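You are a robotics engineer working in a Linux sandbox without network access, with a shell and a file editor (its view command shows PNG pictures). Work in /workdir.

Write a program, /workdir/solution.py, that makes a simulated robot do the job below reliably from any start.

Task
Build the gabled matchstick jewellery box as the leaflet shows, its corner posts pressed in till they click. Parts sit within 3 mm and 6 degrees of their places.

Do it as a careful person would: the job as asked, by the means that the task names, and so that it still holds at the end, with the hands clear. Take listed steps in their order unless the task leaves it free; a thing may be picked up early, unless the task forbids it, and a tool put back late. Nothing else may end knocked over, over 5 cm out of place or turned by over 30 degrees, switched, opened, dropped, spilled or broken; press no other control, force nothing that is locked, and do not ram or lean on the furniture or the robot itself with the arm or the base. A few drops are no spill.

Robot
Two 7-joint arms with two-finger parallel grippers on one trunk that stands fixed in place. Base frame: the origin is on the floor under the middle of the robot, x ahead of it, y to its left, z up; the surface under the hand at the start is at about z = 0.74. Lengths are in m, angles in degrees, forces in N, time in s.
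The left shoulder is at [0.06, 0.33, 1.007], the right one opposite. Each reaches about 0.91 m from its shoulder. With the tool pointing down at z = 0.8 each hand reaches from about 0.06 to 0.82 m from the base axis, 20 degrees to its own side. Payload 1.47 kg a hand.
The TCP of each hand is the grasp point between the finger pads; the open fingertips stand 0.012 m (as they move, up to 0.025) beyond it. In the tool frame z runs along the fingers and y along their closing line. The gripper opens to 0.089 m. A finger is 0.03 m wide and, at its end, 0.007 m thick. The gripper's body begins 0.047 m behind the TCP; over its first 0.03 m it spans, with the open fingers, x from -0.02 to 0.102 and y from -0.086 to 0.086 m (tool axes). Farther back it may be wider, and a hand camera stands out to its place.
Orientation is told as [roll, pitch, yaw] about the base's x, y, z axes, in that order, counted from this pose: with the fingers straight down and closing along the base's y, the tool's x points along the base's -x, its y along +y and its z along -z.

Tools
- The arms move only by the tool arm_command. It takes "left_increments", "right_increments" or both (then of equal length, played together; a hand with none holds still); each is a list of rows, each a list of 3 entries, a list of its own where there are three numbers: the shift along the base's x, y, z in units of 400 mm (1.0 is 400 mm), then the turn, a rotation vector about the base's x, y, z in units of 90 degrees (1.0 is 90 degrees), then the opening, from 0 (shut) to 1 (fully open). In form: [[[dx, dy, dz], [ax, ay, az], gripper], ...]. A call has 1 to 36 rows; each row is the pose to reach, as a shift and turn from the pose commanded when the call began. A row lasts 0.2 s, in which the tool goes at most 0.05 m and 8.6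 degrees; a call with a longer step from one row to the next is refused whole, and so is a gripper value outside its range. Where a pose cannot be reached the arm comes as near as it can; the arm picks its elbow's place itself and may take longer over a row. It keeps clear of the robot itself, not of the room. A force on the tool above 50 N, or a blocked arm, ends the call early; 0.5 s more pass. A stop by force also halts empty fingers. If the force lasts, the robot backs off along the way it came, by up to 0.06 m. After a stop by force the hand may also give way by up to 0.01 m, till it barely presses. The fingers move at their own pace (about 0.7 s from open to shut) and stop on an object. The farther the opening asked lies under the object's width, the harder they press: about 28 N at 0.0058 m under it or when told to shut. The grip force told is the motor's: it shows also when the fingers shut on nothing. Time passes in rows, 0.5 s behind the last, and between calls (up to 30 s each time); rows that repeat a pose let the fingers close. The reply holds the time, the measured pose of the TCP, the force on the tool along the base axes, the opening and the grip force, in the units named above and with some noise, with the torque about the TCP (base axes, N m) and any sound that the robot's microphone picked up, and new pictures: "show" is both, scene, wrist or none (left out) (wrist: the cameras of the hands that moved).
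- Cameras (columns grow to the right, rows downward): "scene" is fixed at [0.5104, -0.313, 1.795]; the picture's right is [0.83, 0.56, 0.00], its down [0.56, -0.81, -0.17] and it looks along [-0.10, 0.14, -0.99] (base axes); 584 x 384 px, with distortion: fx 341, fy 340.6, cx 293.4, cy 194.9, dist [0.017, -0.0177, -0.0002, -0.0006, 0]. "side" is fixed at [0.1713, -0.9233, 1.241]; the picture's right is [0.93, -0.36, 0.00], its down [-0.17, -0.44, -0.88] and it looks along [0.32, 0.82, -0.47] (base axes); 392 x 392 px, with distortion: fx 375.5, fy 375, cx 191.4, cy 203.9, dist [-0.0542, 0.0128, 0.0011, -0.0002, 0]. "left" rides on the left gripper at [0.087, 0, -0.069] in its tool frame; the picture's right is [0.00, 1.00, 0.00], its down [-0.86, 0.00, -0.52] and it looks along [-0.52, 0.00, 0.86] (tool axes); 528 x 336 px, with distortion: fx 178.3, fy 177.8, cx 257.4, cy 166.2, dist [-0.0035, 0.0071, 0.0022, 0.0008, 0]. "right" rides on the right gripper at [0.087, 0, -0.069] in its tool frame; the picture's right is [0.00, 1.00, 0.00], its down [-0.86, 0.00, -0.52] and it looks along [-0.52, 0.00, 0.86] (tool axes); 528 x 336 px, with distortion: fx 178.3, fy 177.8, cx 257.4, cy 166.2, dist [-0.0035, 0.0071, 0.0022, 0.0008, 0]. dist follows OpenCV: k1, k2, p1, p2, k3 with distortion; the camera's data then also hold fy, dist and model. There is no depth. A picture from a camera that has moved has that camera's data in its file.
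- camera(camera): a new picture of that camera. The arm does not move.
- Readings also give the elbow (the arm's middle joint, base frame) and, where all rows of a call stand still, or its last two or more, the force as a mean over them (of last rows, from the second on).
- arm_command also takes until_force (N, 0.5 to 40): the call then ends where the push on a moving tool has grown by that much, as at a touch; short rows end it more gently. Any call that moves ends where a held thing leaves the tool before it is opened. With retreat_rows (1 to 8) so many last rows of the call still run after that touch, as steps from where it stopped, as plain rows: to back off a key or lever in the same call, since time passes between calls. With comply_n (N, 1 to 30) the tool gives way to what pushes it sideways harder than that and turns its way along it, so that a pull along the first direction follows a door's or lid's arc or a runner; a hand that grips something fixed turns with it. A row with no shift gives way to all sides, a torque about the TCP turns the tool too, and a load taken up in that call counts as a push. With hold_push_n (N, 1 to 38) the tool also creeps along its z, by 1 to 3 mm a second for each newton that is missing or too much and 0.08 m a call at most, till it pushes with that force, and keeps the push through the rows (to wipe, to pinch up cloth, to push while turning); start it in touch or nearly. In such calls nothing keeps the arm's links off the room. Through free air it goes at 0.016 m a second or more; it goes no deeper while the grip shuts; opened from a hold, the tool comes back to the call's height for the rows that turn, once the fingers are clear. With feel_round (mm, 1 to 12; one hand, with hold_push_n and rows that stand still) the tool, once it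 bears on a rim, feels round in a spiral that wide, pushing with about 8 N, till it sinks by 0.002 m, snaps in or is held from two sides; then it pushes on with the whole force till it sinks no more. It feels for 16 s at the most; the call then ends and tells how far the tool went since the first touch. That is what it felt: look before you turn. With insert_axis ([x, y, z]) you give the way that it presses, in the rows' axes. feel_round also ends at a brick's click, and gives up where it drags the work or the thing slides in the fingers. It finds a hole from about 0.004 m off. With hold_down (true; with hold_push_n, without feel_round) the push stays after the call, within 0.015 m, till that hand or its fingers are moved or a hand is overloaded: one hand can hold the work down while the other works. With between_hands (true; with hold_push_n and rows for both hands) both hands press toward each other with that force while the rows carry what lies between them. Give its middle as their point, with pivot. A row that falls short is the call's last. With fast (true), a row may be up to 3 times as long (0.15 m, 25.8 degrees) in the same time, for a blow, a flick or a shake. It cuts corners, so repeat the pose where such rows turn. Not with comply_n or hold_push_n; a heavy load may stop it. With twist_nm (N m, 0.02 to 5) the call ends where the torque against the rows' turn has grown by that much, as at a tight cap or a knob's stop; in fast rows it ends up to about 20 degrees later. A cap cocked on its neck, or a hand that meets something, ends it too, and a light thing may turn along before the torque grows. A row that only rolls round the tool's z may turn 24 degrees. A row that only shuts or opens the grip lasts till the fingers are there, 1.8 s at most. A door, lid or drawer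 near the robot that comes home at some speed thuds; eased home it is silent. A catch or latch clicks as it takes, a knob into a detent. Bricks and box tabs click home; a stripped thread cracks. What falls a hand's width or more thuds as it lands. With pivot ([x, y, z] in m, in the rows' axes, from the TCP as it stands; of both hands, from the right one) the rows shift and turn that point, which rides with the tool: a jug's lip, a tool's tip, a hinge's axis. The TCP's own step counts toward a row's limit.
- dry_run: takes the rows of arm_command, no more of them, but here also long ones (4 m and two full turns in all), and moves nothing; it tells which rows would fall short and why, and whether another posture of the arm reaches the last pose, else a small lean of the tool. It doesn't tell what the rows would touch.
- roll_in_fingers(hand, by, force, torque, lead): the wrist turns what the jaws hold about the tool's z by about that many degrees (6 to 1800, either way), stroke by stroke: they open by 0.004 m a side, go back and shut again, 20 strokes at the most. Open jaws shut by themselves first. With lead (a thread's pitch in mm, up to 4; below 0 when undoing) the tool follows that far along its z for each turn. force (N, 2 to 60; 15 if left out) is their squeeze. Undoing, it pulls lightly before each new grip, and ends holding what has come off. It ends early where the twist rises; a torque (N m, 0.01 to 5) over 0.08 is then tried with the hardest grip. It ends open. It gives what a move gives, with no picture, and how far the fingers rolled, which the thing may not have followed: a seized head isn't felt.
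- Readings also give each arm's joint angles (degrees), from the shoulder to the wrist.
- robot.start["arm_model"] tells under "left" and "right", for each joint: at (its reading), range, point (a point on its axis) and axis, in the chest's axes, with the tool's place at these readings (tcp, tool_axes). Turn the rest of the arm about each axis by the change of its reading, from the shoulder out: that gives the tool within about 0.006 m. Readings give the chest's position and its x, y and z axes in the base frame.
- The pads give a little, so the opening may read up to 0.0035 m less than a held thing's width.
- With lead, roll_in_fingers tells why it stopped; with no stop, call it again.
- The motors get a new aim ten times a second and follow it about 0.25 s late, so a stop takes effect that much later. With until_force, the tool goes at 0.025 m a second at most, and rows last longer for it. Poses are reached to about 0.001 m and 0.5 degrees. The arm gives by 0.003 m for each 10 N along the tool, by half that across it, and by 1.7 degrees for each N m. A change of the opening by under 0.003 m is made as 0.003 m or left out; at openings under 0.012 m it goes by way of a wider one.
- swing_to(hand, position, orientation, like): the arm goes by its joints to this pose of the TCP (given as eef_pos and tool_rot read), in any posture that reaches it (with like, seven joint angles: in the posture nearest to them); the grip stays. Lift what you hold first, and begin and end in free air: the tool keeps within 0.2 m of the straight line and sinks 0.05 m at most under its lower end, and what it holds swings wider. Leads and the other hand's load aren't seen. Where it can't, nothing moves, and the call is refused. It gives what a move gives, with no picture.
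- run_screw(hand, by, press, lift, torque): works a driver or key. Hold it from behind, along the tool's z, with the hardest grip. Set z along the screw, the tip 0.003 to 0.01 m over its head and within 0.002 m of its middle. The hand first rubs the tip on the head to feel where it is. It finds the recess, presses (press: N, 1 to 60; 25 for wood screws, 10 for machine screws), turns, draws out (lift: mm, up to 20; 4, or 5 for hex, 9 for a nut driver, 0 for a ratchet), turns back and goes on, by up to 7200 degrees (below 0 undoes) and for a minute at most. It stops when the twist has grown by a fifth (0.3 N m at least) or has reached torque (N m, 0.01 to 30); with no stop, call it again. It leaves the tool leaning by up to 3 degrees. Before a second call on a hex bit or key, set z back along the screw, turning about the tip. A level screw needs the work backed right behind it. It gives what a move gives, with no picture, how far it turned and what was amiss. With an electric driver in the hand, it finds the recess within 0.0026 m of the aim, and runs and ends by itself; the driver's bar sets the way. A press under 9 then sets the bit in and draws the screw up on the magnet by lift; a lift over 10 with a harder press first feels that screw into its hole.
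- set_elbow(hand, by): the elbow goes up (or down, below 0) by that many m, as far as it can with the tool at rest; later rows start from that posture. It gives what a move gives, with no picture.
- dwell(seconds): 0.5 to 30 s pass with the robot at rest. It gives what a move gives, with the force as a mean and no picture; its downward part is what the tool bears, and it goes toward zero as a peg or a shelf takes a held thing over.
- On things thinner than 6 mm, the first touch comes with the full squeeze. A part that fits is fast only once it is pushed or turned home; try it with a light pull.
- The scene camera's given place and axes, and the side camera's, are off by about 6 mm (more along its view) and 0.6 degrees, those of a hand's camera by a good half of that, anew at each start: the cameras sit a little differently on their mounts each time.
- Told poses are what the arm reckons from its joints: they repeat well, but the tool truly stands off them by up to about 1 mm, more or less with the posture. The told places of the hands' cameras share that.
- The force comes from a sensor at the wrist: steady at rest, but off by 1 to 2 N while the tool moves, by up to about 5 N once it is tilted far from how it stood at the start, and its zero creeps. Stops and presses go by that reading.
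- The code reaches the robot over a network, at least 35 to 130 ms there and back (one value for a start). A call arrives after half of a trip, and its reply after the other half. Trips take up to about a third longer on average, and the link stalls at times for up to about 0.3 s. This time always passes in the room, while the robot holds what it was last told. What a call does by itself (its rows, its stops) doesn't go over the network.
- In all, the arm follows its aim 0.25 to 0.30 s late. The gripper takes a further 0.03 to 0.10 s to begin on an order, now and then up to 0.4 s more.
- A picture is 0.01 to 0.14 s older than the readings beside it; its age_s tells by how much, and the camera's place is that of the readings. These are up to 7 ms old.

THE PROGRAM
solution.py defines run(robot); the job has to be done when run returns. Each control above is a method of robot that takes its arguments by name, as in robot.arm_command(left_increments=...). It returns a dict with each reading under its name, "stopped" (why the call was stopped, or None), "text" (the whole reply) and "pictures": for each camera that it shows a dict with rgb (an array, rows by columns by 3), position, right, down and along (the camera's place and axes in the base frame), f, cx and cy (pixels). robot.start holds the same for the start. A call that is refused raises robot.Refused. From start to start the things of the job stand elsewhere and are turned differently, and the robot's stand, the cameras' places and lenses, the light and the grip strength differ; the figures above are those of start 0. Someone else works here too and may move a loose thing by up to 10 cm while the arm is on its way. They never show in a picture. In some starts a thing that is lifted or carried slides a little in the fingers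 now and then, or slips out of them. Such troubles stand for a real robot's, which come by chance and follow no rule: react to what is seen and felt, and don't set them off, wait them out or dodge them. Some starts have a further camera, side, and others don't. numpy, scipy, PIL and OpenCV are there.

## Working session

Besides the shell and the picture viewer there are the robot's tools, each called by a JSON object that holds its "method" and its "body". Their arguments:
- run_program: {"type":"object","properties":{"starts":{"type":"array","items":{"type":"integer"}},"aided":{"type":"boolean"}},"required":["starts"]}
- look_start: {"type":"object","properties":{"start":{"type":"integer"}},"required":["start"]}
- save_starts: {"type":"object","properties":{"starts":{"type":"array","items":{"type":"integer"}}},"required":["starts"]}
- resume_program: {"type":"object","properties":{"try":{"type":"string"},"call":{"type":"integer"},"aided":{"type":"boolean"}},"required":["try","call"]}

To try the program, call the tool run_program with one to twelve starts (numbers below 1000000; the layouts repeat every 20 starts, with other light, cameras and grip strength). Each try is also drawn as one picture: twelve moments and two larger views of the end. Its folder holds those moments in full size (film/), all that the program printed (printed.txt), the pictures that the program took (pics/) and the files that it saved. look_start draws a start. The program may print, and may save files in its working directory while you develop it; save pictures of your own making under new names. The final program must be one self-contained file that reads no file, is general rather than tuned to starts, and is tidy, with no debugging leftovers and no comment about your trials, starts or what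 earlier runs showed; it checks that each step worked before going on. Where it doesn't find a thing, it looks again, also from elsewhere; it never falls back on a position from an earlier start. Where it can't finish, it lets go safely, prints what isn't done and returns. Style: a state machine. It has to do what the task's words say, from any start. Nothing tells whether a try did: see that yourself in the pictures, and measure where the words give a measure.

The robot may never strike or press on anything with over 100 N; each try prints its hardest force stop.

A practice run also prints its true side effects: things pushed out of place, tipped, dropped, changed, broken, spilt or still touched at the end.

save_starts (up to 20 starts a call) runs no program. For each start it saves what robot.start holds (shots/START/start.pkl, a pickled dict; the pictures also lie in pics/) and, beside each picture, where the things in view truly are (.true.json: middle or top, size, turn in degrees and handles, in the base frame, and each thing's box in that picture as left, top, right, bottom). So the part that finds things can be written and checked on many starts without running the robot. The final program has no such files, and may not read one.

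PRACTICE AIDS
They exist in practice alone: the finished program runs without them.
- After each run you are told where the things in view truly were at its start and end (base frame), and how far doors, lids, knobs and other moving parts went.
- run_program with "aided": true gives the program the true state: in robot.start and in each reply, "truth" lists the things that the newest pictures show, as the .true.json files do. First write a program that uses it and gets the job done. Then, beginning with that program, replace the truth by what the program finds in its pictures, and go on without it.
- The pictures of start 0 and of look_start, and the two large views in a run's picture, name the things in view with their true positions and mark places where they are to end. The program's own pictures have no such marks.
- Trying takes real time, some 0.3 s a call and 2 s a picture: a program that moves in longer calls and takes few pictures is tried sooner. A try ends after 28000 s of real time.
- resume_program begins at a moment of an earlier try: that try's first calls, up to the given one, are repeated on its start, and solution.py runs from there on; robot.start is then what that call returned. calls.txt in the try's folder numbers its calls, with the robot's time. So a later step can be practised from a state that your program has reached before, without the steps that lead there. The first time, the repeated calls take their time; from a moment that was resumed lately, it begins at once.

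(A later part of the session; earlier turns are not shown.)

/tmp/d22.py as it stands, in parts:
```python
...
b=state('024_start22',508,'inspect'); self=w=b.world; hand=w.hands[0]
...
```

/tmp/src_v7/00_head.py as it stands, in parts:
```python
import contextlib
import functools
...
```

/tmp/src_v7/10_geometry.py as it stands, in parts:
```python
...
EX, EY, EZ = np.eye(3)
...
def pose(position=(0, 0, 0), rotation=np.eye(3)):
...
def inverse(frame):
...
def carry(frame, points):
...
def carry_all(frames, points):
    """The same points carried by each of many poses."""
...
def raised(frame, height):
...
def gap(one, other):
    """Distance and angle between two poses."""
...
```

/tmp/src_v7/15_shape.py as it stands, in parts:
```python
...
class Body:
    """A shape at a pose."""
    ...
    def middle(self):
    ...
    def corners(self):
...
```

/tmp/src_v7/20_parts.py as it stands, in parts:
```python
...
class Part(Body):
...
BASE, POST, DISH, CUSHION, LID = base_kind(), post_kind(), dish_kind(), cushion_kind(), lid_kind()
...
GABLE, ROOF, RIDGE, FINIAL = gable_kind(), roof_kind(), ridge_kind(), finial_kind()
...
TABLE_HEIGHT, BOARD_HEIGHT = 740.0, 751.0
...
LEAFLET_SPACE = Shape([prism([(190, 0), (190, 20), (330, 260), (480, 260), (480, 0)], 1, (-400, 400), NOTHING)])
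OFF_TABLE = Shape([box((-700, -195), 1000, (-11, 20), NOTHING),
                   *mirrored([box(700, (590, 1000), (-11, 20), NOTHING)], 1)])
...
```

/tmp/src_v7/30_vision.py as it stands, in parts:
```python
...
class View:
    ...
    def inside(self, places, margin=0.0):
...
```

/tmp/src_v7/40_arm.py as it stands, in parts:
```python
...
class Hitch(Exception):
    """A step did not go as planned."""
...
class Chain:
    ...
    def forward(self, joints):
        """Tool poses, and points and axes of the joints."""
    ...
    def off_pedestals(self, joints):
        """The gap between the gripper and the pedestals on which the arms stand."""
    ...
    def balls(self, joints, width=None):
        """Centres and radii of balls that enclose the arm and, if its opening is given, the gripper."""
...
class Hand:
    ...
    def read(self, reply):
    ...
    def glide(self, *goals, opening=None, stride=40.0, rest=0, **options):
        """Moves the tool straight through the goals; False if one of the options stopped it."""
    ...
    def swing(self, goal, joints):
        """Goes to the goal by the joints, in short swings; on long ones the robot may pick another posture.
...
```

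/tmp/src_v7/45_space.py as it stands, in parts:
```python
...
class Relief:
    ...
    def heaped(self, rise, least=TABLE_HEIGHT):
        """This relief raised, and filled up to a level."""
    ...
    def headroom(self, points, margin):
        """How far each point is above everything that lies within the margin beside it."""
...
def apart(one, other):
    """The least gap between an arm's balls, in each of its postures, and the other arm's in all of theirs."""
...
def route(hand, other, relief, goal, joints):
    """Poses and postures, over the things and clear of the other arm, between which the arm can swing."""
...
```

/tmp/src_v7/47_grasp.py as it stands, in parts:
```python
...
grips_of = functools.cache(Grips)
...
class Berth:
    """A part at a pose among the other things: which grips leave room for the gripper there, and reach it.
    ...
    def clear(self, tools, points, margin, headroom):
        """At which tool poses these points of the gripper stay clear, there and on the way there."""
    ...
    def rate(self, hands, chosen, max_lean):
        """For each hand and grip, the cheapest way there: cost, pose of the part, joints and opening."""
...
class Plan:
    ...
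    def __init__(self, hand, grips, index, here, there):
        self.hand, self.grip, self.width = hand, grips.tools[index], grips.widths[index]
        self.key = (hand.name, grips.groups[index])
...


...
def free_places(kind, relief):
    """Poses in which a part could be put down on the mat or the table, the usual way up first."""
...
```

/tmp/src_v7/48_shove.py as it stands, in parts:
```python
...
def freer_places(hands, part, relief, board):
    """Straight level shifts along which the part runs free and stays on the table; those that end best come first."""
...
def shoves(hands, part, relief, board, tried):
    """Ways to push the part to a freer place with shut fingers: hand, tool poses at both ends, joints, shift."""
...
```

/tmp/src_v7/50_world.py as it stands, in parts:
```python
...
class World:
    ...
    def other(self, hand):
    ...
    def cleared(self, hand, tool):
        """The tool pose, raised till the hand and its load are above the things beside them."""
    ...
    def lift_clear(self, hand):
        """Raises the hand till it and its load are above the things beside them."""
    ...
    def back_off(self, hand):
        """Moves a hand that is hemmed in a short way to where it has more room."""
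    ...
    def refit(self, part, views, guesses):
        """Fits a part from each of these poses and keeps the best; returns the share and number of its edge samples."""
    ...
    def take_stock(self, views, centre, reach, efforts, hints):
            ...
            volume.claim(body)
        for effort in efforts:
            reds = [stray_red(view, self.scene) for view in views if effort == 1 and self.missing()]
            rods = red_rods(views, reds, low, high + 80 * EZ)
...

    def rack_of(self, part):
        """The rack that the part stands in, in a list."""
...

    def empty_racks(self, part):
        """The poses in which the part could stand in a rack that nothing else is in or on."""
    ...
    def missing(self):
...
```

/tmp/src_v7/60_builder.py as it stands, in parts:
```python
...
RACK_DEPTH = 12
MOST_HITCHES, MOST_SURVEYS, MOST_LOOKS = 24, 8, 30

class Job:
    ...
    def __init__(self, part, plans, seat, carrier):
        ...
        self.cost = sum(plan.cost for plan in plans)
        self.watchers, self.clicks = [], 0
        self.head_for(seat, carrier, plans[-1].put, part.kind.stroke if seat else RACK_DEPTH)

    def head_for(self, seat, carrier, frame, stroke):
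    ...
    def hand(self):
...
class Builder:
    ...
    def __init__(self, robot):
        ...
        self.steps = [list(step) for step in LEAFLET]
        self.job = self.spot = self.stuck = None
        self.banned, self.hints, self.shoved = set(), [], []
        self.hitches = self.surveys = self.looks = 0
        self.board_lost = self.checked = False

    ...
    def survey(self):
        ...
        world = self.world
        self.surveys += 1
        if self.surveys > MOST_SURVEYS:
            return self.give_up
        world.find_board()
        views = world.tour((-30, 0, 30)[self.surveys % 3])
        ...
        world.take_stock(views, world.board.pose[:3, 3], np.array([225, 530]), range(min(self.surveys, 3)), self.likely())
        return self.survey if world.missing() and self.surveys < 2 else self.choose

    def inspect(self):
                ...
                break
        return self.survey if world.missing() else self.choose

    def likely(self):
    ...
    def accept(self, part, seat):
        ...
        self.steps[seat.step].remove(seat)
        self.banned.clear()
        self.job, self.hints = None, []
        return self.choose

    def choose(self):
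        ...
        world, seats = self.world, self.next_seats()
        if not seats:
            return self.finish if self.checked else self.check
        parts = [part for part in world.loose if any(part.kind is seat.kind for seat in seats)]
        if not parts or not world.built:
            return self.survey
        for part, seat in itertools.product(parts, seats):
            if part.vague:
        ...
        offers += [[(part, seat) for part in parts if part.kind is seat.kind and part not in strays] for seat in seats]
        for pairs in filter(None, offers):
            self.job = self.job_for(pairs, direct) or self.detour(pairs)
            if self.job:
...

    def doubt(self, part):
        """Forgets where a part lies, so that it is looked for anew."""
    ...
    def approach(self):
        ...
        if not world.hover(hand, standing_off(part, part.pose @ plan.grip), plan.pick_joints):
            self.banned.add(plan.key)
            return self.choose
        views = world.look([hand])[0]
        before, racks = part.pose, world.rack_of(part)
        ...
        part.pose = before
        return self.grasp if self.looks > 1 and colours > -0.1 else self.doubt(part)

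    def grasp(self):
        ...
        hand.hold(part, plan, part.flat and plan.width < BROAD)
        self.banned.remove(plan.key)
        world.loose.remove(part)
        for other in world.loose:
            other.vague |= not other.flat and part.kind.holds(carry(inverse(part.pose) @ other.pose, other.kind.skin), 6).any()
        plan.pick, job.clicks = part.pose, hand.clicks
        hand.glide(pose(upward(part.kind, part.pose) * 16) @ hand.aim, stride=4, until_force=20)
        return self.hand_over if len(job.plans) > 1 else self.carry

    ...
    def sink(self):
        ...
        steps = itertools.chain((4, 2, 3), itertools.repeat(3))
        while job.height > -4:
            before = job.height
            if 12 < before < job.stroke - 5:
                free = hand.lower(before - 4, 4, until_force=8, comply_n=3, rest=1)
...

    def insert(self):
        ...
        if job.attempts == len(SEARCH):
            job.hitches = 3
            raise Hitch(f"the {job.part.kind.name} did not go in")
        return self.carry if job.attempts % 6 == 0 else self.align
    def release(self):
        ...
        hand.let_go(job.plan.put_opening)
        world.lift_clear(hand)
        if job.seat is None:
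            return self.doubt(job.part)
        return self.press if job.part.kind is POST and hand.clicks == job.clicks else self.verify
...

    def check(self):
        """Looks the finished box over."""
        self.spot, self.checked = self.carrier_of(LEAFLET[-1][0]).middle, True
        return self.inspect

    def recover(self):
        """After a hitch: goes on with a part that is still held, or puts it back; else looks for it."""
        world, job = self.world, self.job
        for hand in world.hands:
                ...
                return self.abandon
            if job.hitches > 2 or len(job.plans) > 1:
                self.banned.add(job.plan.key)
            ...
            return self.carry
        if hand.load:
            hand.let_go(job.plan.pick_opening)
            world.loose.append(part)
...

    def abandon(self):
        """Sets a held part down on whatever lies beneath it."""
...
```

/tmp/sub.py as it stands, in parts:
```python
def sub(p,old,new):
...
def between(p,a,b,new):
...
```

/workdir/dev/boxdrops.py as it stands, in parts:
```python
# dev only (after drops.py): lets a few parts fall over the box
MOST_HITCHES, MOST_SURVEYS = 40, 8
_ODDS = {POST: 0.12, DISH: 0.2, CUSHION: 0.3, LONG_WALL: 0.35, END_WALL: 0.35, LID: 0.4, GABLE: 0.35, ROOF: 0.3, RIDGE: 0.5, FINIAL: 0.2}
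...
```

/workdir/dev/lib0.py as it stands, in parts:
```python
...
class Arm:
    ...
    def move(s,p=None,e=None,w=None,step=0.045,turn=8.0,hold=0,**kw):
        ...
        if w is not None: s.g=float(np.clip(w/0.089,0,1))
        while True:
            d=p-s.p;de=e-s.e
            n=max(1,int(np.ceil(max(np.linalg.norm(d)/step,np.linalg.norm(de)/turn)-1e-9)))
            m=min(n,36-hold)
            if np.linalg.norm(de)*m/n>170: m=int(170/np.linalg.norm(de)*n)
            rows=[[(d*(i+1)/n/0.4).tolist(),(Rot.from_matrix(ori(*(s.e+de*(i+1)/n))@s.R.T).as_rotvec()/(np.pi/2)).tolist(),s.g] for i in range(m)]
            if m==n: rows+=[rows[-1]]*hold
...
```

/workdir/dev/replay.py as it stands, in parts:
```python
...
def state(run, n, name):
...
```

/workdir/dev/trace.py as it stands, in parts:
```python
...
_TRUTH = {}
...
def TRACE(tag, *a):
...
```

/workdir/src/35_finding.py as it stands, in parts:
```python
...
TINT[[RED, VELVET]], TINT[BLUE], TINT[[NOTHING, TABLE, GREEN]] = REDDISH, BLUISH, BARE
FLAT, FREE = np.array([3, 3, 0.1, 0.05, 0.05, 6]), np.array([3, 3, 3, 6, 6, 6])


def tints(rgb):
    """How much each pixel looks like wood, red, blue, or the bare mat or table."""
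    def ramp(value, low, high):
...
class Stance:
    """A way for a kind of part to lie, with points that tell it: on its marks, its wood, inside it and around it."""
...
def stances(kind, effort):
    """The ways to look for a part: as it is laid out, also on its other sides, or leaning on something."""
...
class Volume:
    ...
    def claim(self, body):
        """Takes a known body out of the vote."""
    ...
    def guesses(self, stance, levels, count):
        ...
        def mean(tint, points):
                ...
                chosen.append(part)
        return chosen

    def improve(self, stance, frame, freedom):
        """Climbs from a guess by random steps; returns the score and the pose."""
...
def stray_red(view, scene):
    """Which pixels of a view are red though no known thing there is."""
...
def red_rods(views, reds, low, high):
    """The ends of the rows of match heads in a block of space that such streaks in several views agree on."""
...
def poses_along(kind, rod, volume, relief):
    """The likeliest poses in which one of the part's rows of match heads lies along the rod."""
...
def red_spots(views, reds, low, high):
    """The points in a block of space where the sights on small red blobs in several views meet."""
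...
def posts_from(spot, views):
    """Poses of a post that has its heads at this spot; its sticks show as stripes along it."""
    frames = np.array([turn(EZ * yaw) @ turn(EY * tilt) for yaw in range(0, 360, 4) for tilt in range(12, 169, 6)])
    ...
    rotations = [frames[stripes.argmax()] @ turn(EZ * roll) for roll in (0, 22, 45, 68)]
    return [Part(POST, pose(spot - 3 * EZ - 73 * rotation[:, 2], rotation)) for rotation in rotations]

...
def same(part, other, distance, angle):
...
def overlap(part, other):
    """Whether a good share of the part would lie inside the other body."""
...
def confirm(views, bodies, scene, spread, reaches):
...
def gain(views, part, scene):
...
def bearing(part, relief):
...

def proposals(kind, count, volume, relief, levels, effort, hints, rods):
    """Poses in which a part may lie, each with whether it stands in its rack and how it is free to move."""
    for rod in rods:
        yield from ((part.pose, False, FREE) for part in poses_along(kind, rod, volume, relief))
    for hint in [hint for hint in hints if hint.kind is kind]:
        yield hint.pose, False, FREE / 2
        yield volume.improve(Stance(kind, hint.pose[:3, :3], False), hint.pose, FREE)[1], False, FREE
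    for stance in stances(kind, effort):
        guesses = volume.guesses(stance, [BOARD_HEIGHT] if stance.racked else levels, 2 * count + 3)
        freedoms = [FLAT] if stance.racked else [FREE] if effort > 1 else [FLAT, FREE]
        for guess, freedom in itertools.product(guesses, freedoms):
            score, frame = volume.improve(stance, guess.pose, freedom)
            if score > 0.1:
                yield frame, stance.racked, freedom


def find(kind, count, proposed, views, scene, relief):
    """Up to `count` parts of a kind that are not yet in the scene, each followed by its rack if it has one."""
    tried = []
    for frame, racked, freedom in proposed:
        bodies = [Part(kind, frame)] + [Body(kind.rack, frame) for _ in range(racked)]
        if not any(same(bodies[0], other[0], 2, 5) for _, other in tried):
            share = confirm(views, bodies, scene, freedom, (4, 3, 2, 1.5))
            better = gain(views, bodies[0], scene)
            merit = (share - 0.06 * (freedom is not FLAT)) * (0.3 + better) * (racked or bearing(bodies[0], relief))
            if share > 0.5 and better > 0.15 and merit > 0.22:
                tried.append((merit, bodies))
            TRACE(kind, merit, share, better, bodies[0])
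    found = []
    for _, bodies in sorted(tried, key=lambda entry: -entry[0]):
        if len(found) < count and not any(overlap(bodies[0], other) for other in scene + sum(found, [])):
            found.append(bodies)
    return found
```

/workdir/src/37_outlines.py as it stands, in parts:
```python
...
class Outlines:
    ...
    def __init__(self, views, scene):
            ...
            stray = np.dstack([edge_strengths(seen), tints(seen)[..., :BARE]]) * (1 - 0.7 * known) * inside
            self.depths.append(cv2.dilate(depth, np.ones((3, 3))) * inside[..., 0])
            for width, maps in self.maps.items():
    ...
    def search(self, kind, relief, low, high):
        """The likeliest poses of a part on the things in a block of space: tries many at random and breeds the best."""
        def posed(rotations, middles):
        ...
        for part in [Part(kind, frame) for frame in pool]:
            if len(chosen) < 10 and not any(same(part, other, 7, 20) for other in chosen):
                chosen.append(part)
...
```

```bash
cd /workdir && cat src/00_head.py && python3 - <<'E'
exec(open('/tmp/sub.py').read())
p='src/37_outlines.py'
sub(p,'self.depths.append(cv2.dilate(depth, np.ones((3, 3))) * inside[..., 0])','self.depths.append(np.where(inside[..., 0], cv2.dilate(depth, np.ones((3, 3))), 0))')
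sub(p,'''        return chosen
''','''        return [Lead(part.pose, credit=np.clip(4 * self.scores(kind, part.pose[None])[0] - 0.5, 0, 0.25)) for part in chosen]
''')
sub(p,'len(chosen) < 10','len(chosen) < 6')
sub(p,'"""The likeliest poses of a part on the things in a block of space: tries many at random and breeds the best."""','"""Leads to a part on the things in a block of space: tries many poses at random and breeds the best."""')
p='src/35_finding.py'
sub(p,'''np.array([3, 3, 3, 6, 6, 6])
''','''np.array([3, 3, 3, 6, 6, 6])

# A pose in which a part may lie: how it is free to move, whether it is in its rack, and what else speaks for it.
Lead = collections.namedtuple("Lead", "frame freedom racked credit", defaults=(FREE, False, 0))
''')
between(p,'def proposals(',None,'''def proposals(kind, count, volume, relief, levels, effort, hints, rods):
    """Leads to a part from its rows of match heads, from where it is likely to be, and from the votes."""
    for rod in rods:
        yield from (Lead(part.pose) for part in poses_along(kind, rod, volume, relief))
    for hint in [hint for hint in hints if hint.kind is kind]:
        yield Lead(hint.pose, FREE / 2)
        yield Lead(volume.improve(Stance(kind, hint.pose[:3, :3], False), hint.pose, FREE)[1])
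    for stance in stances(kind, effort):
        guesses = volume.guesses(stance, [BOARD_HEIGHT] if stance.racked else levels, 2 * count + 3)
        freedoms = [FLAT] if stance.racked else [FREE] if effort > 1 else [FLAT, FREE]
        for guess, freedom in itertools.product(guesses, freedoms):
            score, frame = volume.improve(stance, guess.pose, freedom)
            if score > 0.1:
                yield Lead(frame, freedom, stance.racked)


def find(kind, count, leads, views, scene, relief, board):
    """Up to `count` parts of a kind that are not yet in the scene, each followed by its rack if it has one.

    More is asked of a find by the leaflet, whose pictures look like parts.
    """
    tried = []
    for frame, freedom, racked, credit in leads:
        part, *_ = bodies = [Part(kind, frame)] + [Body(kind.rack, frame) for _ in range(racked)]
        if not any(same(part, other[0], 2, 5) for _, other in tried):
            share = confirm(views, bodies, scene, freedom, (4, 3, 2, 1.5))
            better = gain(views, part, scene)
            merit = (share - 0.06 * (freedom is not FLAT)) * (0.3 + better) * (racked or bearing(part, relief)) + credit / 2
            x, y, _ = carry(inverse(board.pose), part.middle)
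            if min(share - 0.5, better - 0.15) + credit > 0 and merit > (0.6 if x > 200 and abs(y) < 300 else 0.22):
                tried.append((merit, bodies))
            TRACE(kind, merit, share, better, part)
    found = []
    for _, bodies in sorted(tried, key=lambda entry: -entry[0]):
        if len(found) < count and not any(overlap(bodies[0], other) for other in scene + sum(found, [])):
            found.append(bodies)
    return found
''')
sub('src/00_head.py','import contextlib','import collections\nimport contextlib')
p='src/50_world.py'
between(p,'''        for effort in efforts:
            reds''','''    def rack_of''','''        close = np.max(reach) < 200
        for effort in efforts:
            reds = [stray_red(view, self.scene) for view in views if effort == 1 and self.missing()]
            rods = red_rods(views, reds, low, high + 80 * EZ)
            outlines = reds and close and Outlines(views, self.scene)
            for kind, count in self.missing():
                relief = self.relief(spaces=())
                leads = list(proposals(kind, count, volume, relief, levels, effort, hints, rods))
                if kind is POST:
                    leads += [lead for spot in red_spots(views, reds, low, high) for lead in posts_from(spot, views)]
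                if outlines and kind is not FINIAL:
                    leads += outlines.search(kind, relief, low, high)
                for part, *rack in find(kind, count, leads, views, self.scene, relief, self.board):
                    (self.built if kind is BASE else self.loose).append(part)
                    if len(kind.twins) > 1 and not rack:
                        self.refit(part, views, part.pose @ kind.twins)
                    part.vague = not close and (kind is FINIAL or not part.flat)
                    self.racks += [r for r in rack if all(gap(r.pose, known.pose)[0] > 15 for known in self.racks)]
                    for body in [part] + rack:
                        volume.claim(body)

''')
p='src/35_finding.py'
sub(p,'"""Poses of a post that has its heads at this spot; its sticks show as stripes along it."""','"""Leads to a post that has its heads at this spot; its sticks show as stripes along it."""')
sub(p,'return [Part(POST, pose(spot - 3 * EZ - 73 * rotation[:, 2], rotation)) for rotation in rotations]','return [Lead(pose(spot - 3 * EZ - 73 * rotation[:, 2], rotation)) for rotation in rotations]')
E
sed -n 25,125p dev/trace.py
```

```text
import contextlib
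import functools
import itertools

import cv2
import numpy as np
from scipy import ndimage, sparse
from scipy.spatial import ConvexHull
from scipy.spatial.transform import Rotation


_TRUTH = {}
_NAMES = {'cushion': 'ring cushion', 'dish': 'earring dish', 'lid': 'lid board', 'gable': 'gable end', 'post': 'corner post'}
def _true(part):
    ts = [t for t in _TRUTH.get('last', []) if t['name'] == _NAMES.get(part.kind.name, part.kind.name)]
    if not ts: return ''
    t = min(ts, key=lambda t: np.linalg.norm(np.array(t['centre']) * 1000 - part.middle))
    if np.linalg.norm(np.array(t['centre']) * 1000 - part.middle) > 40: return ''
    return 'true-seen %s tilt %s' % ((np.array(t['centre']) * 1000 - part.middle).round(1), t['tilt'])
def TRACE(tag, *a):
    B = _TRUTH['builder']
    if isinstance(tag, Kind):
        if a[1] > 0.4 and 'VERBOSE' in globals(): LOG('      find', tag.name, 'merit %.2f share %.2f gain %.2f' % a[:3], a[3].middle.round(1), 'up', a[3].pose[2, :3])
    elif tag in ('pick', 'verify'):
        views, part, share, ref, col = a
        ms = [m for m in (match_edges(v, part, B.world.scene + v.hands, 2, 3) for v in views) if m]
        LOG('   ', tag, part.kind.name, 'share %.2f col %.2f' % (share, col), 'off', part.middle - carry(ref, part.kind.middle), turn_of(part.pose[:3, :3] @ ref[:3, :3].T), 'shift', B.job.hand.seen[:3, 3] - B.job.hand.tool[:3, 3], _true(part), _save(tag, views, ms, part))
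    elif tag == 'measure':
        views, part, ms, slide = a; job = B.job
        LOG('    measure', 'share %.2f n %d' % support(ms, part), 'slide', slide.step.round(1), 'off', part.middle - carry(job.goal, part.kind.middle), turn_of(part.pose[:3, :3] @ job.goal[:3, :3].T), _true(part), _save(tag, views, ms, part))
    elif tag == 'insert':
        h = a[0]
        LOG('    insert h %.2f' % a[1], 'F', h.force, 'M', (h.wrench - h.zero)[3:], 'lat', ((h.seen @ h.in_hand)[:3, 3] - B.job.goal[:3, 3])[:2])
    elif tag == 'closed':
        LOG('    closed w %.1f' % a[0].width, 'F', a[0].force, 'before', step_of(a[1]), 'after', step_of(a[2]))
    else:
        LOG('   ', tag, *a)
class _Spy:
    def __init__(self, robot): self._r = robot; self.start = robot.start; self.Refused = robot.Refused
    def __getattr__(self, name):
        f = getattr(self._r, name)
        def call(**k):
            try: r = f(**k)
            except self._r.Refused as e:
                LOG('      REFUSED', name, str(e)[:200]); raise
            _CALLS[0] += 1
            if name == 'swing_to' and np.abs(np.array(r[k['hand'] + '_joint angles']) - k['like']).max() > 15: LOG('      #%d SWINGDEV' % _CALLS[0], k['hand'], np.round(k['like']), np.round(r[k['hand'] + '_joint angles']))
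            if r.get('truth'): _TRUTH['last'] = r['truth']
            ex = _extra(r['text']) if name != 'camera' else ''
            if ex or r['stopped']: LOG('      #%d' % _CALLS[0], name, (r['stopped'] or '')[:70], str([e for e in ex if e != r['stopped']])[:200])
            return r
        return call
def _shared():
    d = {k: v for k, v in globals().items() if isinstance(v, Shape)}
    d.update({'rack_' + k: v.rack for k, v in list(d.items()) if isinstance(v, Kind) and v.rack})
    d.update({'seat%d_%d' % (i, j): s for i, st in enumerate(LEAFLET) for j, s in enumerate(st)})
    d.update({'class_' + k: v for k, v in globals().items() if isinstance(v, type) and v.__module__ == Builder.__module__})
    d['robot'] = _TRUTH['robot']
    return d
def _dump(b, name):
    ids = {id(v): k for k, v in _shared().items()}
    class P(pickle.Pickler):
        def persistent_id(self, o): return ids.get(id(o))
    for h in b.world.hands: h.reply = {k: h.reply[k] for k in ('text', 'stopped')}
    os.makedirs('st', exist_ok=True)
    with open('st/%d_%s.pkl' % (_CALLS[0], name), 'wb') as f: P(f).dump(b)
def _load(path):
    d = _shared()
    class U(pickle.Unpickler):
        def persistent_load(self, k): return d[k]
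    return U(open(path, 'rb')).load()
def _wrap(name):
    f = getattr(Builder, name)
    def g(self):
        j = self.job
        info = ''
        if name == 'approach':
            ln = lambda t: np.degrees(np.arccos(np.clip(-t[2, 2], -1, 1)))
            info = '%s %s cost %.1f lean %.0f/%.0f w %.0f open %.0f/%.0f at %s to %s' % (j.part.kind.name, j.hand.name, j.plan.cost, ln(j.plan.pick @ j.plan.grip), ln(j.plan.put @ j.plan.grip), j.plan.width, j.plan.pick_opening, j.plan.put_opening, j.part.middle.round(0), j.goal[:3, 3].round(0))
        if name == 'align': info = 'watchers %d' % len(j.watchers)
        if name == 'approach' and len(j.plans) > 1: info += ' RELAY'
        if name == 'approach' and j.seat is None: info += ' STOP'
        LOG('#%d %.0fs' % (_CALLS[0], time.time() - _T0), name, info)
        _dump(self, name)
        try: return f(self)
        except Hitch as e:
            LOG('    HITCH', e); raise
        except Exception:
            import traceback; LOG('    CRASH', traceback.format_exc()); raise
    g.__name__ = name
    setattr(Builder, name, g)
for _n in 'survey drag shove check inspect choose approach grasp hand_over abandon carry align enter insert press release verify finish recover give_up'.split():
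    if hasattr(Builder, _n): _wrap(_n)
def run(robot):
    _TRUTH['robot'] = _Spy(robot)
    if 'RESUME' in globals():
        b = _load(RESUME); exec(open('/workdir/dev/upgrade.py').read(), globals(), dict(b=b)); n, state = os.path.basename(RESUME)[:-4].split('_', 1)
        _CALLS[0] = int(n); real = getattr(b, state)
        def first():
            del b.survey
            return real
        b.survey = first
    else:
        b = Builder(_TRUTH['robot'])
    _TRUTH['builder'] = b
    if 'SETUP' in globals(): SETUP(b)
    b.run()
    LOG('END #%d %.0fs' % (_CALLS[0], time.time() - _T0), 'left', [s.kind.name for st in b.steps for s in st])
    print('END #%d %.0fs' % (_CALLS[0], time.time() - _T0), 'hitches', b.hitches, 'left', len([s for st in b.steps for s in st]))
```

```bash
cd /workdir && python3 - <<'E'
exec(open('/tmp/sub.py').read())
p='src/60_builder.py'
sub(p,'MOST_HITCHES, MOST_SURVEYS, MOST_LOOKS = 24, 8, 30','MOST_HITCHES, MOST_SEARCHES, MOST_LOOKS = 40, 12, 40')
sub(p,'''        self.job = self.spot = self.stuck = None
''','''        self.job = self.spot = self.stuck = self.suspect = None
''')
sub(p,'self.hitches = self.surveys = self.looks = 0','self.hitches = self.surveys = self.searches = self.looks = self.misses = 0')
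sub(p,'''        self.surveys += 1
        if self.surveys > MOST_SURVEYS:
            return self.give_up
''','''        self.surveys += 1
''')
sub(p,'return self.survey if world.missing() and self.surveys < 2 else self.choose','return self.take_count')
sub(p,'''        return self.survey if world.missing() else self.choose
''','''        return self.take_count

    def take_count(self):
        """Goes on with the work if all parts are accounted for, or have been looked for well."""
        self.searches *= bool(self.world.missing())
        return self.search if self.world.missing() and self.searches < 4 else self.choose

    def search(self):
        """Looks for missing parts in turn over the whole board, and closely where wood may lie on wood."""
        world = self.world
        places = [None] + [part for part in world.built + world.loose if part.kind in (BASE, LID)] + self.hints[-1:]
        place = places[self.searches % len(places)]
        self.searches += 1
        if self.searches > MOST_SEARCHES:
            return self.give_up
        self.spot = place and place.middle
        return self.inspect if place else self.survey
''')
sub(p,'''        if not seats:
            return self.finish if self.checked else self.check
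''','''        if not seats or self.suspect:
            return self.finish if self.checked and not self.suspect else self.check
''')
sub(p,'''        if not parts or not world.built:
            return self.survey
''','''        if not parts or not world.built:
            return self.search
''')
sub(p,'''        for pairs in filter(None, offers):
            self.job''','''        for pairs in filter(None, offers) if self.misses < 3 else ():
            self.job''')
sub(p,'''        self.banned.clear()
        beside =''','''        if self.misses < 3:
            self.banned.clear()
        self.misses = 0
        beside =''')
sub(p,'''        return self.grasp if self.looks > 1 and colours > -0.1 else self.doubt(part)''','''        return self.grasp if self.looks > (1 if share > 0.27 else 4) and colours > -0.1 else self.doubt(part)''')
sub(p,'''        self.banned.add(plan.key)
        if not hand.glide(raised(above''','''        self.banned.add(plan.key)
        self.misses += 1
        if not hand.glide(raised(above''')
sub(p,'''        self.banned.remove(plan.key)
''','''        self.banned.remove(plan.key)
        self.misses = 0
''')
between(p,'    def check(self):','    def recover(','''    def check(self):
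        """Looks over the box: when it is finished, and when a part would not go in."""
        self.checked, self.suspect = not self.suspect, False
        self.spot = max((part.middle for part in self.world.built), key=lambda middle: middle[2]) * EZ
        self.spot += self.world.built[0].middle * (1, 1, 0)
        return self.inspect

''')
between(p,'''            if job.hitches > 2 or len(job.plans) > 1:''','''        if hand.load:
            hand.let_go''','''            world.lift_clear(hand)
            return self.lay_aside if job.hitches > 2 or len(job.plans) > 1 else self.carry
''')
sub(p,'''    def abandon(self):''','''    def lay_aside(self):
        """Sends the held part to an empty rack, a free place or where it came from, to be gripped anew there."""
        world, job, plan = self.world, self.job, self.job.plan
        self.banned.add(plan.key)
        relief = world.relief(spaces=())
        frames = [*world.empty_racks(job.part), *free_places(job.part.kind, world.relief(spaces=(LEAFLET_SPACE, OFF_TABLE)))]
        for frame in [job.source] * job.usual + frames + [job.source]:
            for way in Berth(job.part.kind, frame, relief, 35).rate([plan.hand], np.array([plan.index]), 95).values():
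                job.plans, (plan.put, plan.put_joints, plan.put_opening) = [plan], way[1:]
                job.head_for(None, world.board, plan.put, RACK_DEPTH)
                return self.carry
        return self.abandon

    def abandon(self):''')
sub(p,'''        plan.pick, job.clicks = part.pose, hand.clicks
''','''        job.source, job.clicks = Part(part.kind, part.pose), hand.clicks
''')
sub(p,'''        for frame in [job.source] * job.usual + frames + [job.source]:''','''        for frame in [job.source.pose] * job.source.flat + frames + [job.source.pose]:''')
sub(p,'self.watchers, self.clicks = [], 0','self.watchers, self.clicks, self.source = [], 0, None')
sub(p,'''            job.hitches = 3
''','''            job.hitches, self.suspect = 3, True
''')
sub(p,'''        while job.height > -4:
            before = job.height
''','''        while True:
            before = job.height
            if before < (-6 if job.seat else -40):
                job.hitches, self.suspect = 3, True
                raise Hitch(f"there is nothing under the {job.part.kind.name}")
''')
sub(p,'self.job = self.spot = self.stuck = self.suspect = None','self.job = self.spot = self.stuck = None')
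sub(p,'self.board_lost = self.checked = False','self.board_lost = self.checked = self.suspect = False')
sub('src/47_grasp.py','self.hand, self.grip, self.width = hand, grips.tools[index], grips.widths[index]','self.hand, self.index, self.grip, self.width = hand, index, grips.tools[index], grips.widths[index]')
sub('dev/trace.py',"'survey drag","'survey search lay_aside drag")
sub('dev/trace.py',"    os.makedirs('st', exist_ok=True)","    b.truth = _TRUTH.get('last', [])\n    os.makedirs('st', exist_ok=True)")
sub('dev/boxdrops.py',"MOST_HITCHES, MOST_SURVEYS = 40, 8","MOST_HITCHES = 60")
E
grep -n "MOST_" dev/*.py; cat dev/upgrade.py; grep -h "insert h" runs/02[89]_*/log.txt runs/030*/log.txt | awk '{print int($3)}' | sort -n | uniq -c | head -12; grep -B12 "insert h -[4-9]" runs/02[89]_*/log.txt runs/030*/log.txt | grep -c "insert h -[4-9]"; sed -n '/^def route/,$p' src/45_space.py; sed -n '/def balls/,/^class Hand/p' src/40_arm.py
```

```text
dev/boxdrops.py:2:MOST_HITCHES = 60
dev/drops.py:4:MOST_HITCHES, MOST_SURVEYS = 60, 14
dev/flatdrops.py:3:MOST_HITCHES, MOST_SURVEYS, MOST_LOOKS = 90, 9, 14
dev/flatdrops.py:13:    if _TRUTH['gave'] > 2 or self.hitches >= MOST_HITCHES or not seats or seats[0].kind in (LID, GABLE, ROOF, RIDGE) or self.job and self.job.hand.holding: return _give0(self)
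# brings pickled states of older runs up to date
for _h in b.world.hands:
    if not hasattr(_h, 'firm'): _h.firm = _h.doubt is not None and bool(_h.doubt[0] < 1)
for _p in b.world.built + b.world.loose + ([b.job.part] if b.job else []):
    if not hasattr(_p, 'seat'):
        _p.seat = None
        if _p in b.world.built[1:]:
            _ss = [(astray(_p, b.frame_of(_s))[0], _i, _s) for _i, _s in enumerate(sum(LEAFLET, [])) if _s.kind is _p.kind] if False else []
            for _s in sum(LEAFLET, []):
                if _s.kind is _p.kind and astray(_p, b.frame_of(_s))[0] < 6: _p.seat = _s
for _k, _v in dict(hints=[], shoved=[], stuck=None, checked=False).items():
    if not hasattr(b, _k): setattr(b, _k, _v)
if b.job and not hasattr(b.job, 'felt'): b.job.felt = np.zeros(2)
      1 -5
      3 -3
      2 -2
     18 -1
    429 0
    143 1
    124 2
    123 3
     87 4
    120 5
    121 6
    146 7
1
def route(hand, other, relief, goal, joints):
    """Poses and postures, over the things and clear of the other arm, between which the arm can swing."""
    chain, outline = hand.chain, hand.outline()
    relief = relief.heaped(0, BOARD_HEIGHT + 30)
    obstacle = other.chain.balls(other.joints, other.width)
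    ends, seeds = np.array([hand.tool, goal]), np.array([hand.joints, joints])
    needed = np.maximum(14 - relief.under(ends, outline, 12), 0)
    lifts = sorted(itertools.product((0, 25, 50, 80, 120, 170), repeat=3), key=lambda h: h[0] + h[1] + 1.5 * h[2])
    lifts = np.array(lifts) + np.r_[needed, 0]
    tops = [np.array([raised(end, h) for h in lifts[:, k]]) for k, end in enumerate(ends)]
    (first, leaves), (last, arrives) = [chain.solve(top, seed) for top, seed in zip(tops, seeds)]
    halfway = np.array([raised(tool, h) for tool, h in zip(chain.forward((first + last) / 2)[0], lifts[:, 2])])
    middle, passes = chain.solve(halfway, (first + last) / 2)
    for k in np.flatnonzero(leaves & arrives & passes):
        stops = [first[k], middle[k], last[k]]
        path = np.vstack([np.linspace(a, b, int(np.abs(b - a).max() / 1.5) + 2) for a, b in zip(stops, stops[1:])])
        whole = np.vstack([np.linspace(seeds[0], first[k], 4)[1:], path[::3], np.linspace(last[k], seeds[1], 4)])
        if (chain.room(np.array(stops)).min() > 0 and relief.under(chain.forward(path)[0], outline, 12).min() > 10
                and relief.under_arm(chain, path).min() > 0
                and apart(chain.balls(whole, hand.width), obstacle).min() > 0):
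            direct = lifts[k, 2] == 0 and np.abs(last[k] - first[k]).max() < 70
            return [(tops[0][k], first[k])] + [(halfway[k], middle[k])] * (not direct) + [(tops[1][k], last[k])]
    return None
    def balls(self, joints, width=None):
        """Centres and radii of balls that enclose the arm and, if its opening is given, the gripper."""
        tools, points, _ = self.forward(joints)
        solids = [] if width is None else gripper(width).solids
        links = [np.linspace(points[:, a], points[:, b], 4, axis=1) for a, b in ((1, 3), (3, 5), (5, 6))]
        riding = np.array([EZ * -190, EZ * -235, EZ * -275] + [solid.middle for solid in solids])
        return np.concatenate(links + [carry_all(tools, riding)], 1), np.r_[ARM_RADII, [s.radius for s in solids]]


class Hand:
```

```bash
cd /workdir && awk '/^#/{c=substr($1,2)+0} c>=700' runs/030_start67/log.txt | cut -c1-200 | head -24; sed -n 728,750p runs/030_start67/calls.txt
```

```text
#700 2424s choose 
#700 2430s approach dish left cost 11.0 lean 24/70 w 50 open 66/66 at [578. -24. 780.] to [ 420. -200.  751.] STOP
    pick dish share 0.89 col 0.58 off [-0.55  0.39  0.02] [ 0.72 -0.58 -0.08] shift [ 1.92  1.7  -0.02] true-seen [1.  0.2 0. ] tilt 89 023_pick.jpg
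#708 2467s grasp 
    width 50.0 50.0
#711 2478s carry 
#722 2508s align watchers 2
    measure share 0.93 n 414 slide [ 0.7 -0.9 -0.4  0.8 -1.5 -0.1] off [ 1.04 -0.88 23.32] [0.53 1.37 1.03] true-seen [ 1.  -0.1  1. ] tilt 2 024_measure.jpg
    carrier (np.float64(0.7556719022687609), 433)
    measure share 0.93 n 478 slide [ 1.1 -0.5  0.   0.9 -2.1 -0.3] off [ 0.4  -0.05 14.8 ] [-0.24  0.57  0.2 ] true-seen [0.6 0.1 0.6] tilt 1 025_measure.jpg
    carrier (np.float64(0.7392055267702936), 428)
#733 2538s insert 
    insert h 9.61 F [-0.1  0.2  0.2] M [-0.01  0.01 -0.04] lat [0.07 0.23]
    insert h 8.91 F [ 0.   0.1 -0.1] M [ 0.   -0.02 -0.03] lat [ 0.07 -0.08]
    insert h 5.21 F [ 0.   0.  -0.3] M [ 0.   -0.04 -0.02] lat [-0.24  0.23]
    insert h 1.71 F [-0.2 -0.4 -0.1] M [ 0.02 -0.03  0.04] lat [-0.04  0.29]
    insert h -0.28 F [-0.1  0.3  1.2] M [ 0.04 -0.02 -0.01] lat [0.05 0.37]
    insert h -0.34 F [-0.7  1.   4.4] M [ 0.13 -0.03  0.02] lat [0.09 0.34]
#739 2553s release 
#742 2560s inspect 
      #743 arm_command  ['left hand out of reach, approached as far as the arm can: row 4 (row 4: the arm would meet the other arm; short by 0.034 m and 0.0 degrees)']
    HITCH the left hand did not get where it was sent
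#743 2563s recover 
#745 2565s survey 
728 1221.2 s arm_command
729 1222.4 s arm_command
730 1223.4 s dwell
731 1223.4 s camera
732 1223.5 s camera
733 1226.3 s arm_command
734 1227.9 s arm_command
735 1229.0 s arm_command
736 1230.4 s arm_command
737 1231.8 s arm_command
738 1233.2 s arm_command
739 1234.3 s arm_command
740 1235.2 s arm_command
741 1236.4 s arm_command
742 1238.2 s arm_command
743 1239.9 s arm_command
744 1240.9 s dwell
745 1242.0 s dwell
746 1243.0 s arm_command
747 1245.2 s arm_command
748 1246.9 s arm_command
749 1247.9 s arm_command
750 1249.0 s arm_command
```

```bash
cd /workdir && sed -i 's/MOST_HITCHES, MOST_SURVEYS = 60, 14/MOST_HITCHES = 60/' dev/drops.py && sed -i 's/MOST_HITCHES, MOST_SURVEYS, MOST_LOOKS = 90, 9, 14/MOST_HITCHES, MOST_LOOKS = 90, 14/' dev/flatdrops.py && cat >> dev/upgrade.py <<'E'
for _k, _v in dict(searches=0, misses=0, suspect=False).items():
    if not hasattr(b, _k): setattr(b, _k, _v)
if b.job and not hasattr(b.job, 'source'): b.job.source = Part(b.job.part.kind, b.job.plan.pick)
for _pl in (b.job.plans if b.job else []):
    if not hasattr(_pl, 'index'): _pl.index = int(np.argmin(np.abs(grips_of(b.job.part.kind).tools - _pl.grip).sum((1, 2))))
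E
sed -n '/^class Chain/,/def balls/p' src/40_arm.py; grep -n "ARM_RADII" src/40_arm.py | head -2; sed -n '/^def apart/,/^$/p' src/4*.py; cat > /tmp/a.py <<'E'
exec(open('/tmp/case.py').read())
for n,name in ((739,'release'),(742,'inspect'),(745,'survey'),(761,'survey')):
    b=state('030_start67',n,name); w=b.world; L,R=w.hands
    A,B=L.chain.balls(L.joints,L.width),R.chain.balls(R.joints,R.width)
    d=np.linalg.norm(A[0][0][:,None]-B[0][0],axis=-1)-A[1][:,None]-B[1]
    print(n,name,L.tool[:3,3],L.tool[:3,2],R.tool[:3,3],R.tool[:3,2],apart(A,B),np.unravel_index(d.argmin(),d.shape))
    print('   ',L.joints,R.joints)
    print('   ',np.round(L.chain.forward(L.joints)[1][0,[3,5,6]]).tolist(),np.round(R.chain.forward(R.joints)[1][0,[3,5,6]]).tolist())
E
python3 /tmp/a.py; ls runs/030_start67/film
```

```text
class Chain:
    """Kinematics of one arm, for many postures at once."""

    def __init__(self, start, name):
        model = start["arm_model"][name]
        chest = pose(np.array(start["chest position"]) * 1000, np.array(start["chest axes"]).T)
        self.at = np.array(model["at"])
        self.limits = np.array(model["range"])
        self.points = carry(chest, np.array(model["point"]) * 1000)
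        self.axes = unit(np.array(model["axis"]) @ chest[:3, :3].T)
        self.tool = chest @ pose(np.array(model["tcp"]) * 1000,
                                 Rotation.from_matrix(np.array(model["tool_axes"]).T).as_matrix())
        self.shoulder = self.points[0]

    def forward(self, joints):
        """Tool poses, and points and axes of the joints."""
        joints = np.atleast_2d(joints)
        turns = Rotation.from_rotvec(((joints - self.at)[..., None] * self.axes).reshape(-1, 3), degrees=True)
        links = np.tile(np.eye(4), (len(joints), 7, 1, 1))
        links[..., :3, :3] = turns.as_matrix().reshape(-1, 7, 3, 3)
        links[..., :3, 3] = self.points - np.einsum("njab,jb->nja", links[..., :3, :3], self.points)
        for j in range(1, 7):
            links[:, j] = links[:, j - 1] @ links[:, j]
        points = np.einsum("njab,jb->nja", links[..., :3, :3], self.points) + links[..., :3, 3]
        return links[:, 6] @ self.tool, points, np.einsum("njab,jb->nja", links[..., :3, :3], self.axes)

    def solve(self, tools, seeds=None, rounds=30):
        """Joints near the seeds (else with the elbow up) for these tool poses, and whether they reach them."""
        tools = np.reshape(tools, (-1, 4, 4))
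        if seeds is None:
            toward = tools[:, :3, 3] - 250 * tools[:, :3, 2] - self.shoulder
            joints = np.tile([0.0, 25.0, 0.0, 100.0, 0.0, 55.0, 0.0], (len(tools), 1))
            joints[:, 0] = np.degrees(np.arctan2(toward[:, 1], toward[:, 0])) * self.axes[0, 2]
            now, _, axes = self.forward(joints)
            side = np.cross(now[:, :3, 1], tools[:, :3, 1])
            joints[:, 6] = np.degrees(np.arctan2(np.sum(side * axes[:, 6], 1),
                                                 np.sum(now[:, :3, 1] * tools[:, :3, 1], 1)))
            freedom = np.array([1, 1, 0.05, 1, 1, 1, 1])
        else:
            joints = np.array(np.broadcast_to(seeds, (len(tools), 7)), float)
            joints[:, 3] = np.maximum(joints[:, 3], 26)
            freedom = np.ones(7)
        for _ in range(rounds):
            now, points, axes = self.forward(joints)
            missing = Rotation.from_matrix(tools[:, :3, :3] @ now[:, :3, :3].transpose(0, 2, 1)).as_rotvec()
            error = np.c_[tools[:, :3, 3] - now[:, :3, 3], 300 * missing]
            size = np.linalg.norm(error, axis=1)
            if size.max() < 0.05:
                break
            slopes = np.concatenate([np.cross(axes, now[:, None, :3, 3] - points), 300 * axes], 2) * freedom[:, None]
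            damped = slopes.transpose(0, 2, 1) @ slopes + 60 * np.eye(6)
            change = (slopes @ np.linalg.solve(damped, error[..., None]))[..., 0] * freedom
            joints += np.degrees(change * np.minimum(1, 0.35 / (np.abs(change).max(1, keepdims=True) + 1e-9)))
        if seeds is None:
            joints[:, 6] = (joints[:, 6] + 180) % 360 - 180
        return joints, size < 0.5

    def room(self, joints):
        """Degrees left before the nearest joint limit or the stretched elbow."""
        joints = np.atleast_2d(joints)
        to_limits = np.minimum(joints - self.limits[:, 0], self.limits[:, 1] - joints).min(1)
        return np.minimum(to_limits, joints[:, 3] - 23)

    def off_pedestals(self, joints):
        """The gap between the gripper and the pedestals on which the arms stand."""
        points = carry_all(self.forward(joints)[0], np.array([(0, 0, 0), (0, 0, -100), (45, 0, -85), (0, 0, -190)]))
        offsets = np.dstack([points[..., 0], np.abs(points[..., 1]), points[..., 2]]) - np.abs(self.shoulder)
        offsets[..., 2] = np.maximum(offsets[..., 2] - 60, 0)
        return np.linalg.norm(offsets, axis=-1).min(1) - 145

    def balls(self, joints, width=None):
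9:ARM_RADII = np.r_[[90] * 6, 80, 75, 75, 65, 55, [50] * 4]
136:        return np.concatenate(links + [carry_all(tools, riding)], 1), np.r_[ARM_RADII, [s.radius for s in solids]]
def apart(one, other):
    """The least gap between an arm's balls, in each of its postures, and the other arm's in all of theirs."""
    centres = other[0].reshape(-1, 3)
    distances = np.linalg.norm(one[0][:, :, None] - centres, axis=-1)
    return (distances - one[1][:, None] - np.tile(other[1], len(other[0]))).min((1, 2))

739 release [ 393.9 -197.9  773. ] [ 0.95 -0.02 -0.31] [ 437.6 -286.6  795.5] [-0.15  0.86 -0.48] [16.19] (np.int64(15), np.int64(17))
    [ 76.5  48.4  -0.4 100.4 -92.9  66.9 147.1] [ -22.    26.7    1.7  126.2   50.3   76.2 -155.7]
    [[120.0, 83.0, 1162.0], [179.0, -153.0, 909.0], [251.0, -196.0, 819.0]] [[226.0, -395.0, 1245.0], [439.0, -471.0, 976.0], [460.0, -415.0, 868.0]]
742 inspect [ 394.1 -197.6  806.9] [ 0.95 -0.02 -0.31] [ 437.6 -286.6  795.5] [-0.15  0.86 -0.48] [10.51] (np.int64(19), np.int64(20))
    [ 76.2  43.4  -0.1 102.9 -92.1  66.7 144.4] [ -22.    26.7    1.7  126.2   50.3   76.2 -155.7]
    [[117.0, 98.0, 1184.0], [179.0, -149.0, 942.0], [251.0, -195.0, 853.0]] [[226.0, -395.0, 1245.0], [439.0, -471.0, 976.0], [460.0, -415.0, 868.0]]
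745 survey [ 393.7 -198.   897.4] [ 0.95 -0.02 -0.31] [ 437.6 -286.5  795.5] [-0.15  0.86 -0.48] [17.86] (np.int64(14), np.int64(0))
    [ 75.4  31.6   0.8 106.7 -89.2  67.  135.8] [ -22.    26.7    1.7  126.2   50.3   76.2 -155.7]
    [[109.0, 138.0, 1229.0], [177.0, -140.0, 1025.0], [251.0, -194.0, 943.0]] [[226.0, -395.0, 1245.0], [439.0, -471.0, 976.0], [460.0, -415.0, 868.0]]
761 survey [ 393.9 -198.1  897.2] [ 0.95 -0.02 -0.31] [ 396.3 -425.   959.1] [-0.08  0.52 -0.85] [17.63] (np.int64(14), np.int64(0))
    [ 75.4  31.7   0.8 106.6 -89.2  67.  135.8] [-22.1  -7.   -9.1 127.2  23.   82.1 -73. ]
    [[109.0, 138.0, 1229.0], [177.0, -140.0, 1024.0], [251.0, -195.0, 943.0]] [[72.0, -343.0, 1304.0], [359.0, -515.0, 1198.0], [409.0, -503.0, 1086.0]]
00_0s.png
01_31s.png
02_97s.png
03_152s.png
04_248s.png
05_348s.png
06_479s.png
07_647s.png
08_824s.png
09_964s.png
10_1095s.png
11_1270s.png
```

```bash
cd /workdir && python3 - <<'E'
exec(open('/tmp/sub.py').read())
p='src/40_arm.py'
between(p,'    def off_pedestals(','    def balls(','''    def off_pedestals(self, joints):
        """The gap between the gripper and the pedestals on which the arms stand, or the wrist and the other one."""
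        tools, wrists, _ = self.forward(joints)
        points = carry_all(tools, np.array([(0, 0, 0), (0, 0, -100), (45, 0, -85), (0, 0, -190)]))
        points[..., 1] = np.abs(points[..., 1])
        offsets = np.hstack([points - np.abs(self.shoulder), wrists[:, 5:] - self.shoulder * (1, -1, 1)])
        offsets[..., 2] = np.maximum(offsets[..., 2] - 60, 0)
        return (np.linalg.norm(offsets, axis=-1) - ([145] * 4 + [245] * 2)).min(1)

''')
p='src/50_world.py'
between(p,'''        for _ in range(3):
            stops = hand.load''','''    def cleared(''','''        for attempt in range(3):
            stops = hand.load and route(hand, other, relief.heaped(12), goal, joints)
            stops = stops or route(hand, other, relief, goal, joints)
            if stops is None:
                break
            try:
                if gap(stops[0][0], hand.tool)[0] > 3:
                    hand.glide(stops[0][0])
                if all(hand.swing(*stop) for stop in stops[1:]):
                    if gap(goal, hand.aim)[0] > 1:
                        hand.glide(goal)
                    return True
            except Balked:
                if hand.reply["stopped"]:
                    raise
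            if attempt:
                self.back_off(hand)
        return False

''')
E
sed -n '/def under_arm/,/^$/p' src/45_space.py; cat > /tmp/a.py <<'E'
exec(open('/tmp/case.py').read())
b=state('030_start60',1396,'shove'); w=b.world
part=b.stuck[0]; print([ (p.kind.name,p.middle) for p in b.stuck]); print(part.pose, w.board.pose[:3,3], w.built[0].middle)
relief=w.relief(part,())
sh=freer_places(w.hands,part,relief,w.board); print(len(sh), np.round(sh[:20,:2]).tolist())
core=carry(part.pose,part.kind.core); print('sunk',np.mean(relief.headroom(core,0)<-2.5), relief.headroom(core,0).min())
print(part.corners.min(0),part.corners.max(0))
print(len(list(itertools.islice(shoves(w.hands,part,relief,w.board,[]),8))))
E
python3 /tmp/a.py
```

```text
    def under_arm(self, chain, joints):
        centres, radii = chain.balls(joints)
        return np.minimum((self.headroom(centres, 45) - radii).min(1), chain.off_pedestals(joints))

[('ridge', array([ 682.55, -152.6 ,  747.56]))]
[[  -0.29    0.13   -0.95  699.13]
 [   0.04    0.99    0.13 -154.83]
 [   0.96    0.     -0.29  752.68]
 [   0.      0.      0.      1.  ]] [ 497.87 -124.61  751.05] [ 569.89 -125.05  759.14]
197 [[-0.0, -210.0], [-0.0, -195.0], [-0.0, -225.0], [-0.0, -180.0], [16.0, -58.0], [19.0, -72.0], [23.0, -87.0], [38.0, -65.0], [27.0, -101.0], [-0.0, -165.0], [31.0, -116.0], [45.0, -78.0], [30.0, -52.0], [39.0, -145.0], [12.0, -43.0], [35.0, -130.0], [-0.0, -60.0], [-0.0, -75.0], [-0.0, -45.0], [-0.0, -90.0]]
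sunk 0.0 0.2643664191447215
[ 657.72 -228.01  740.02] [710.66 -78.6  763.44]
0
```

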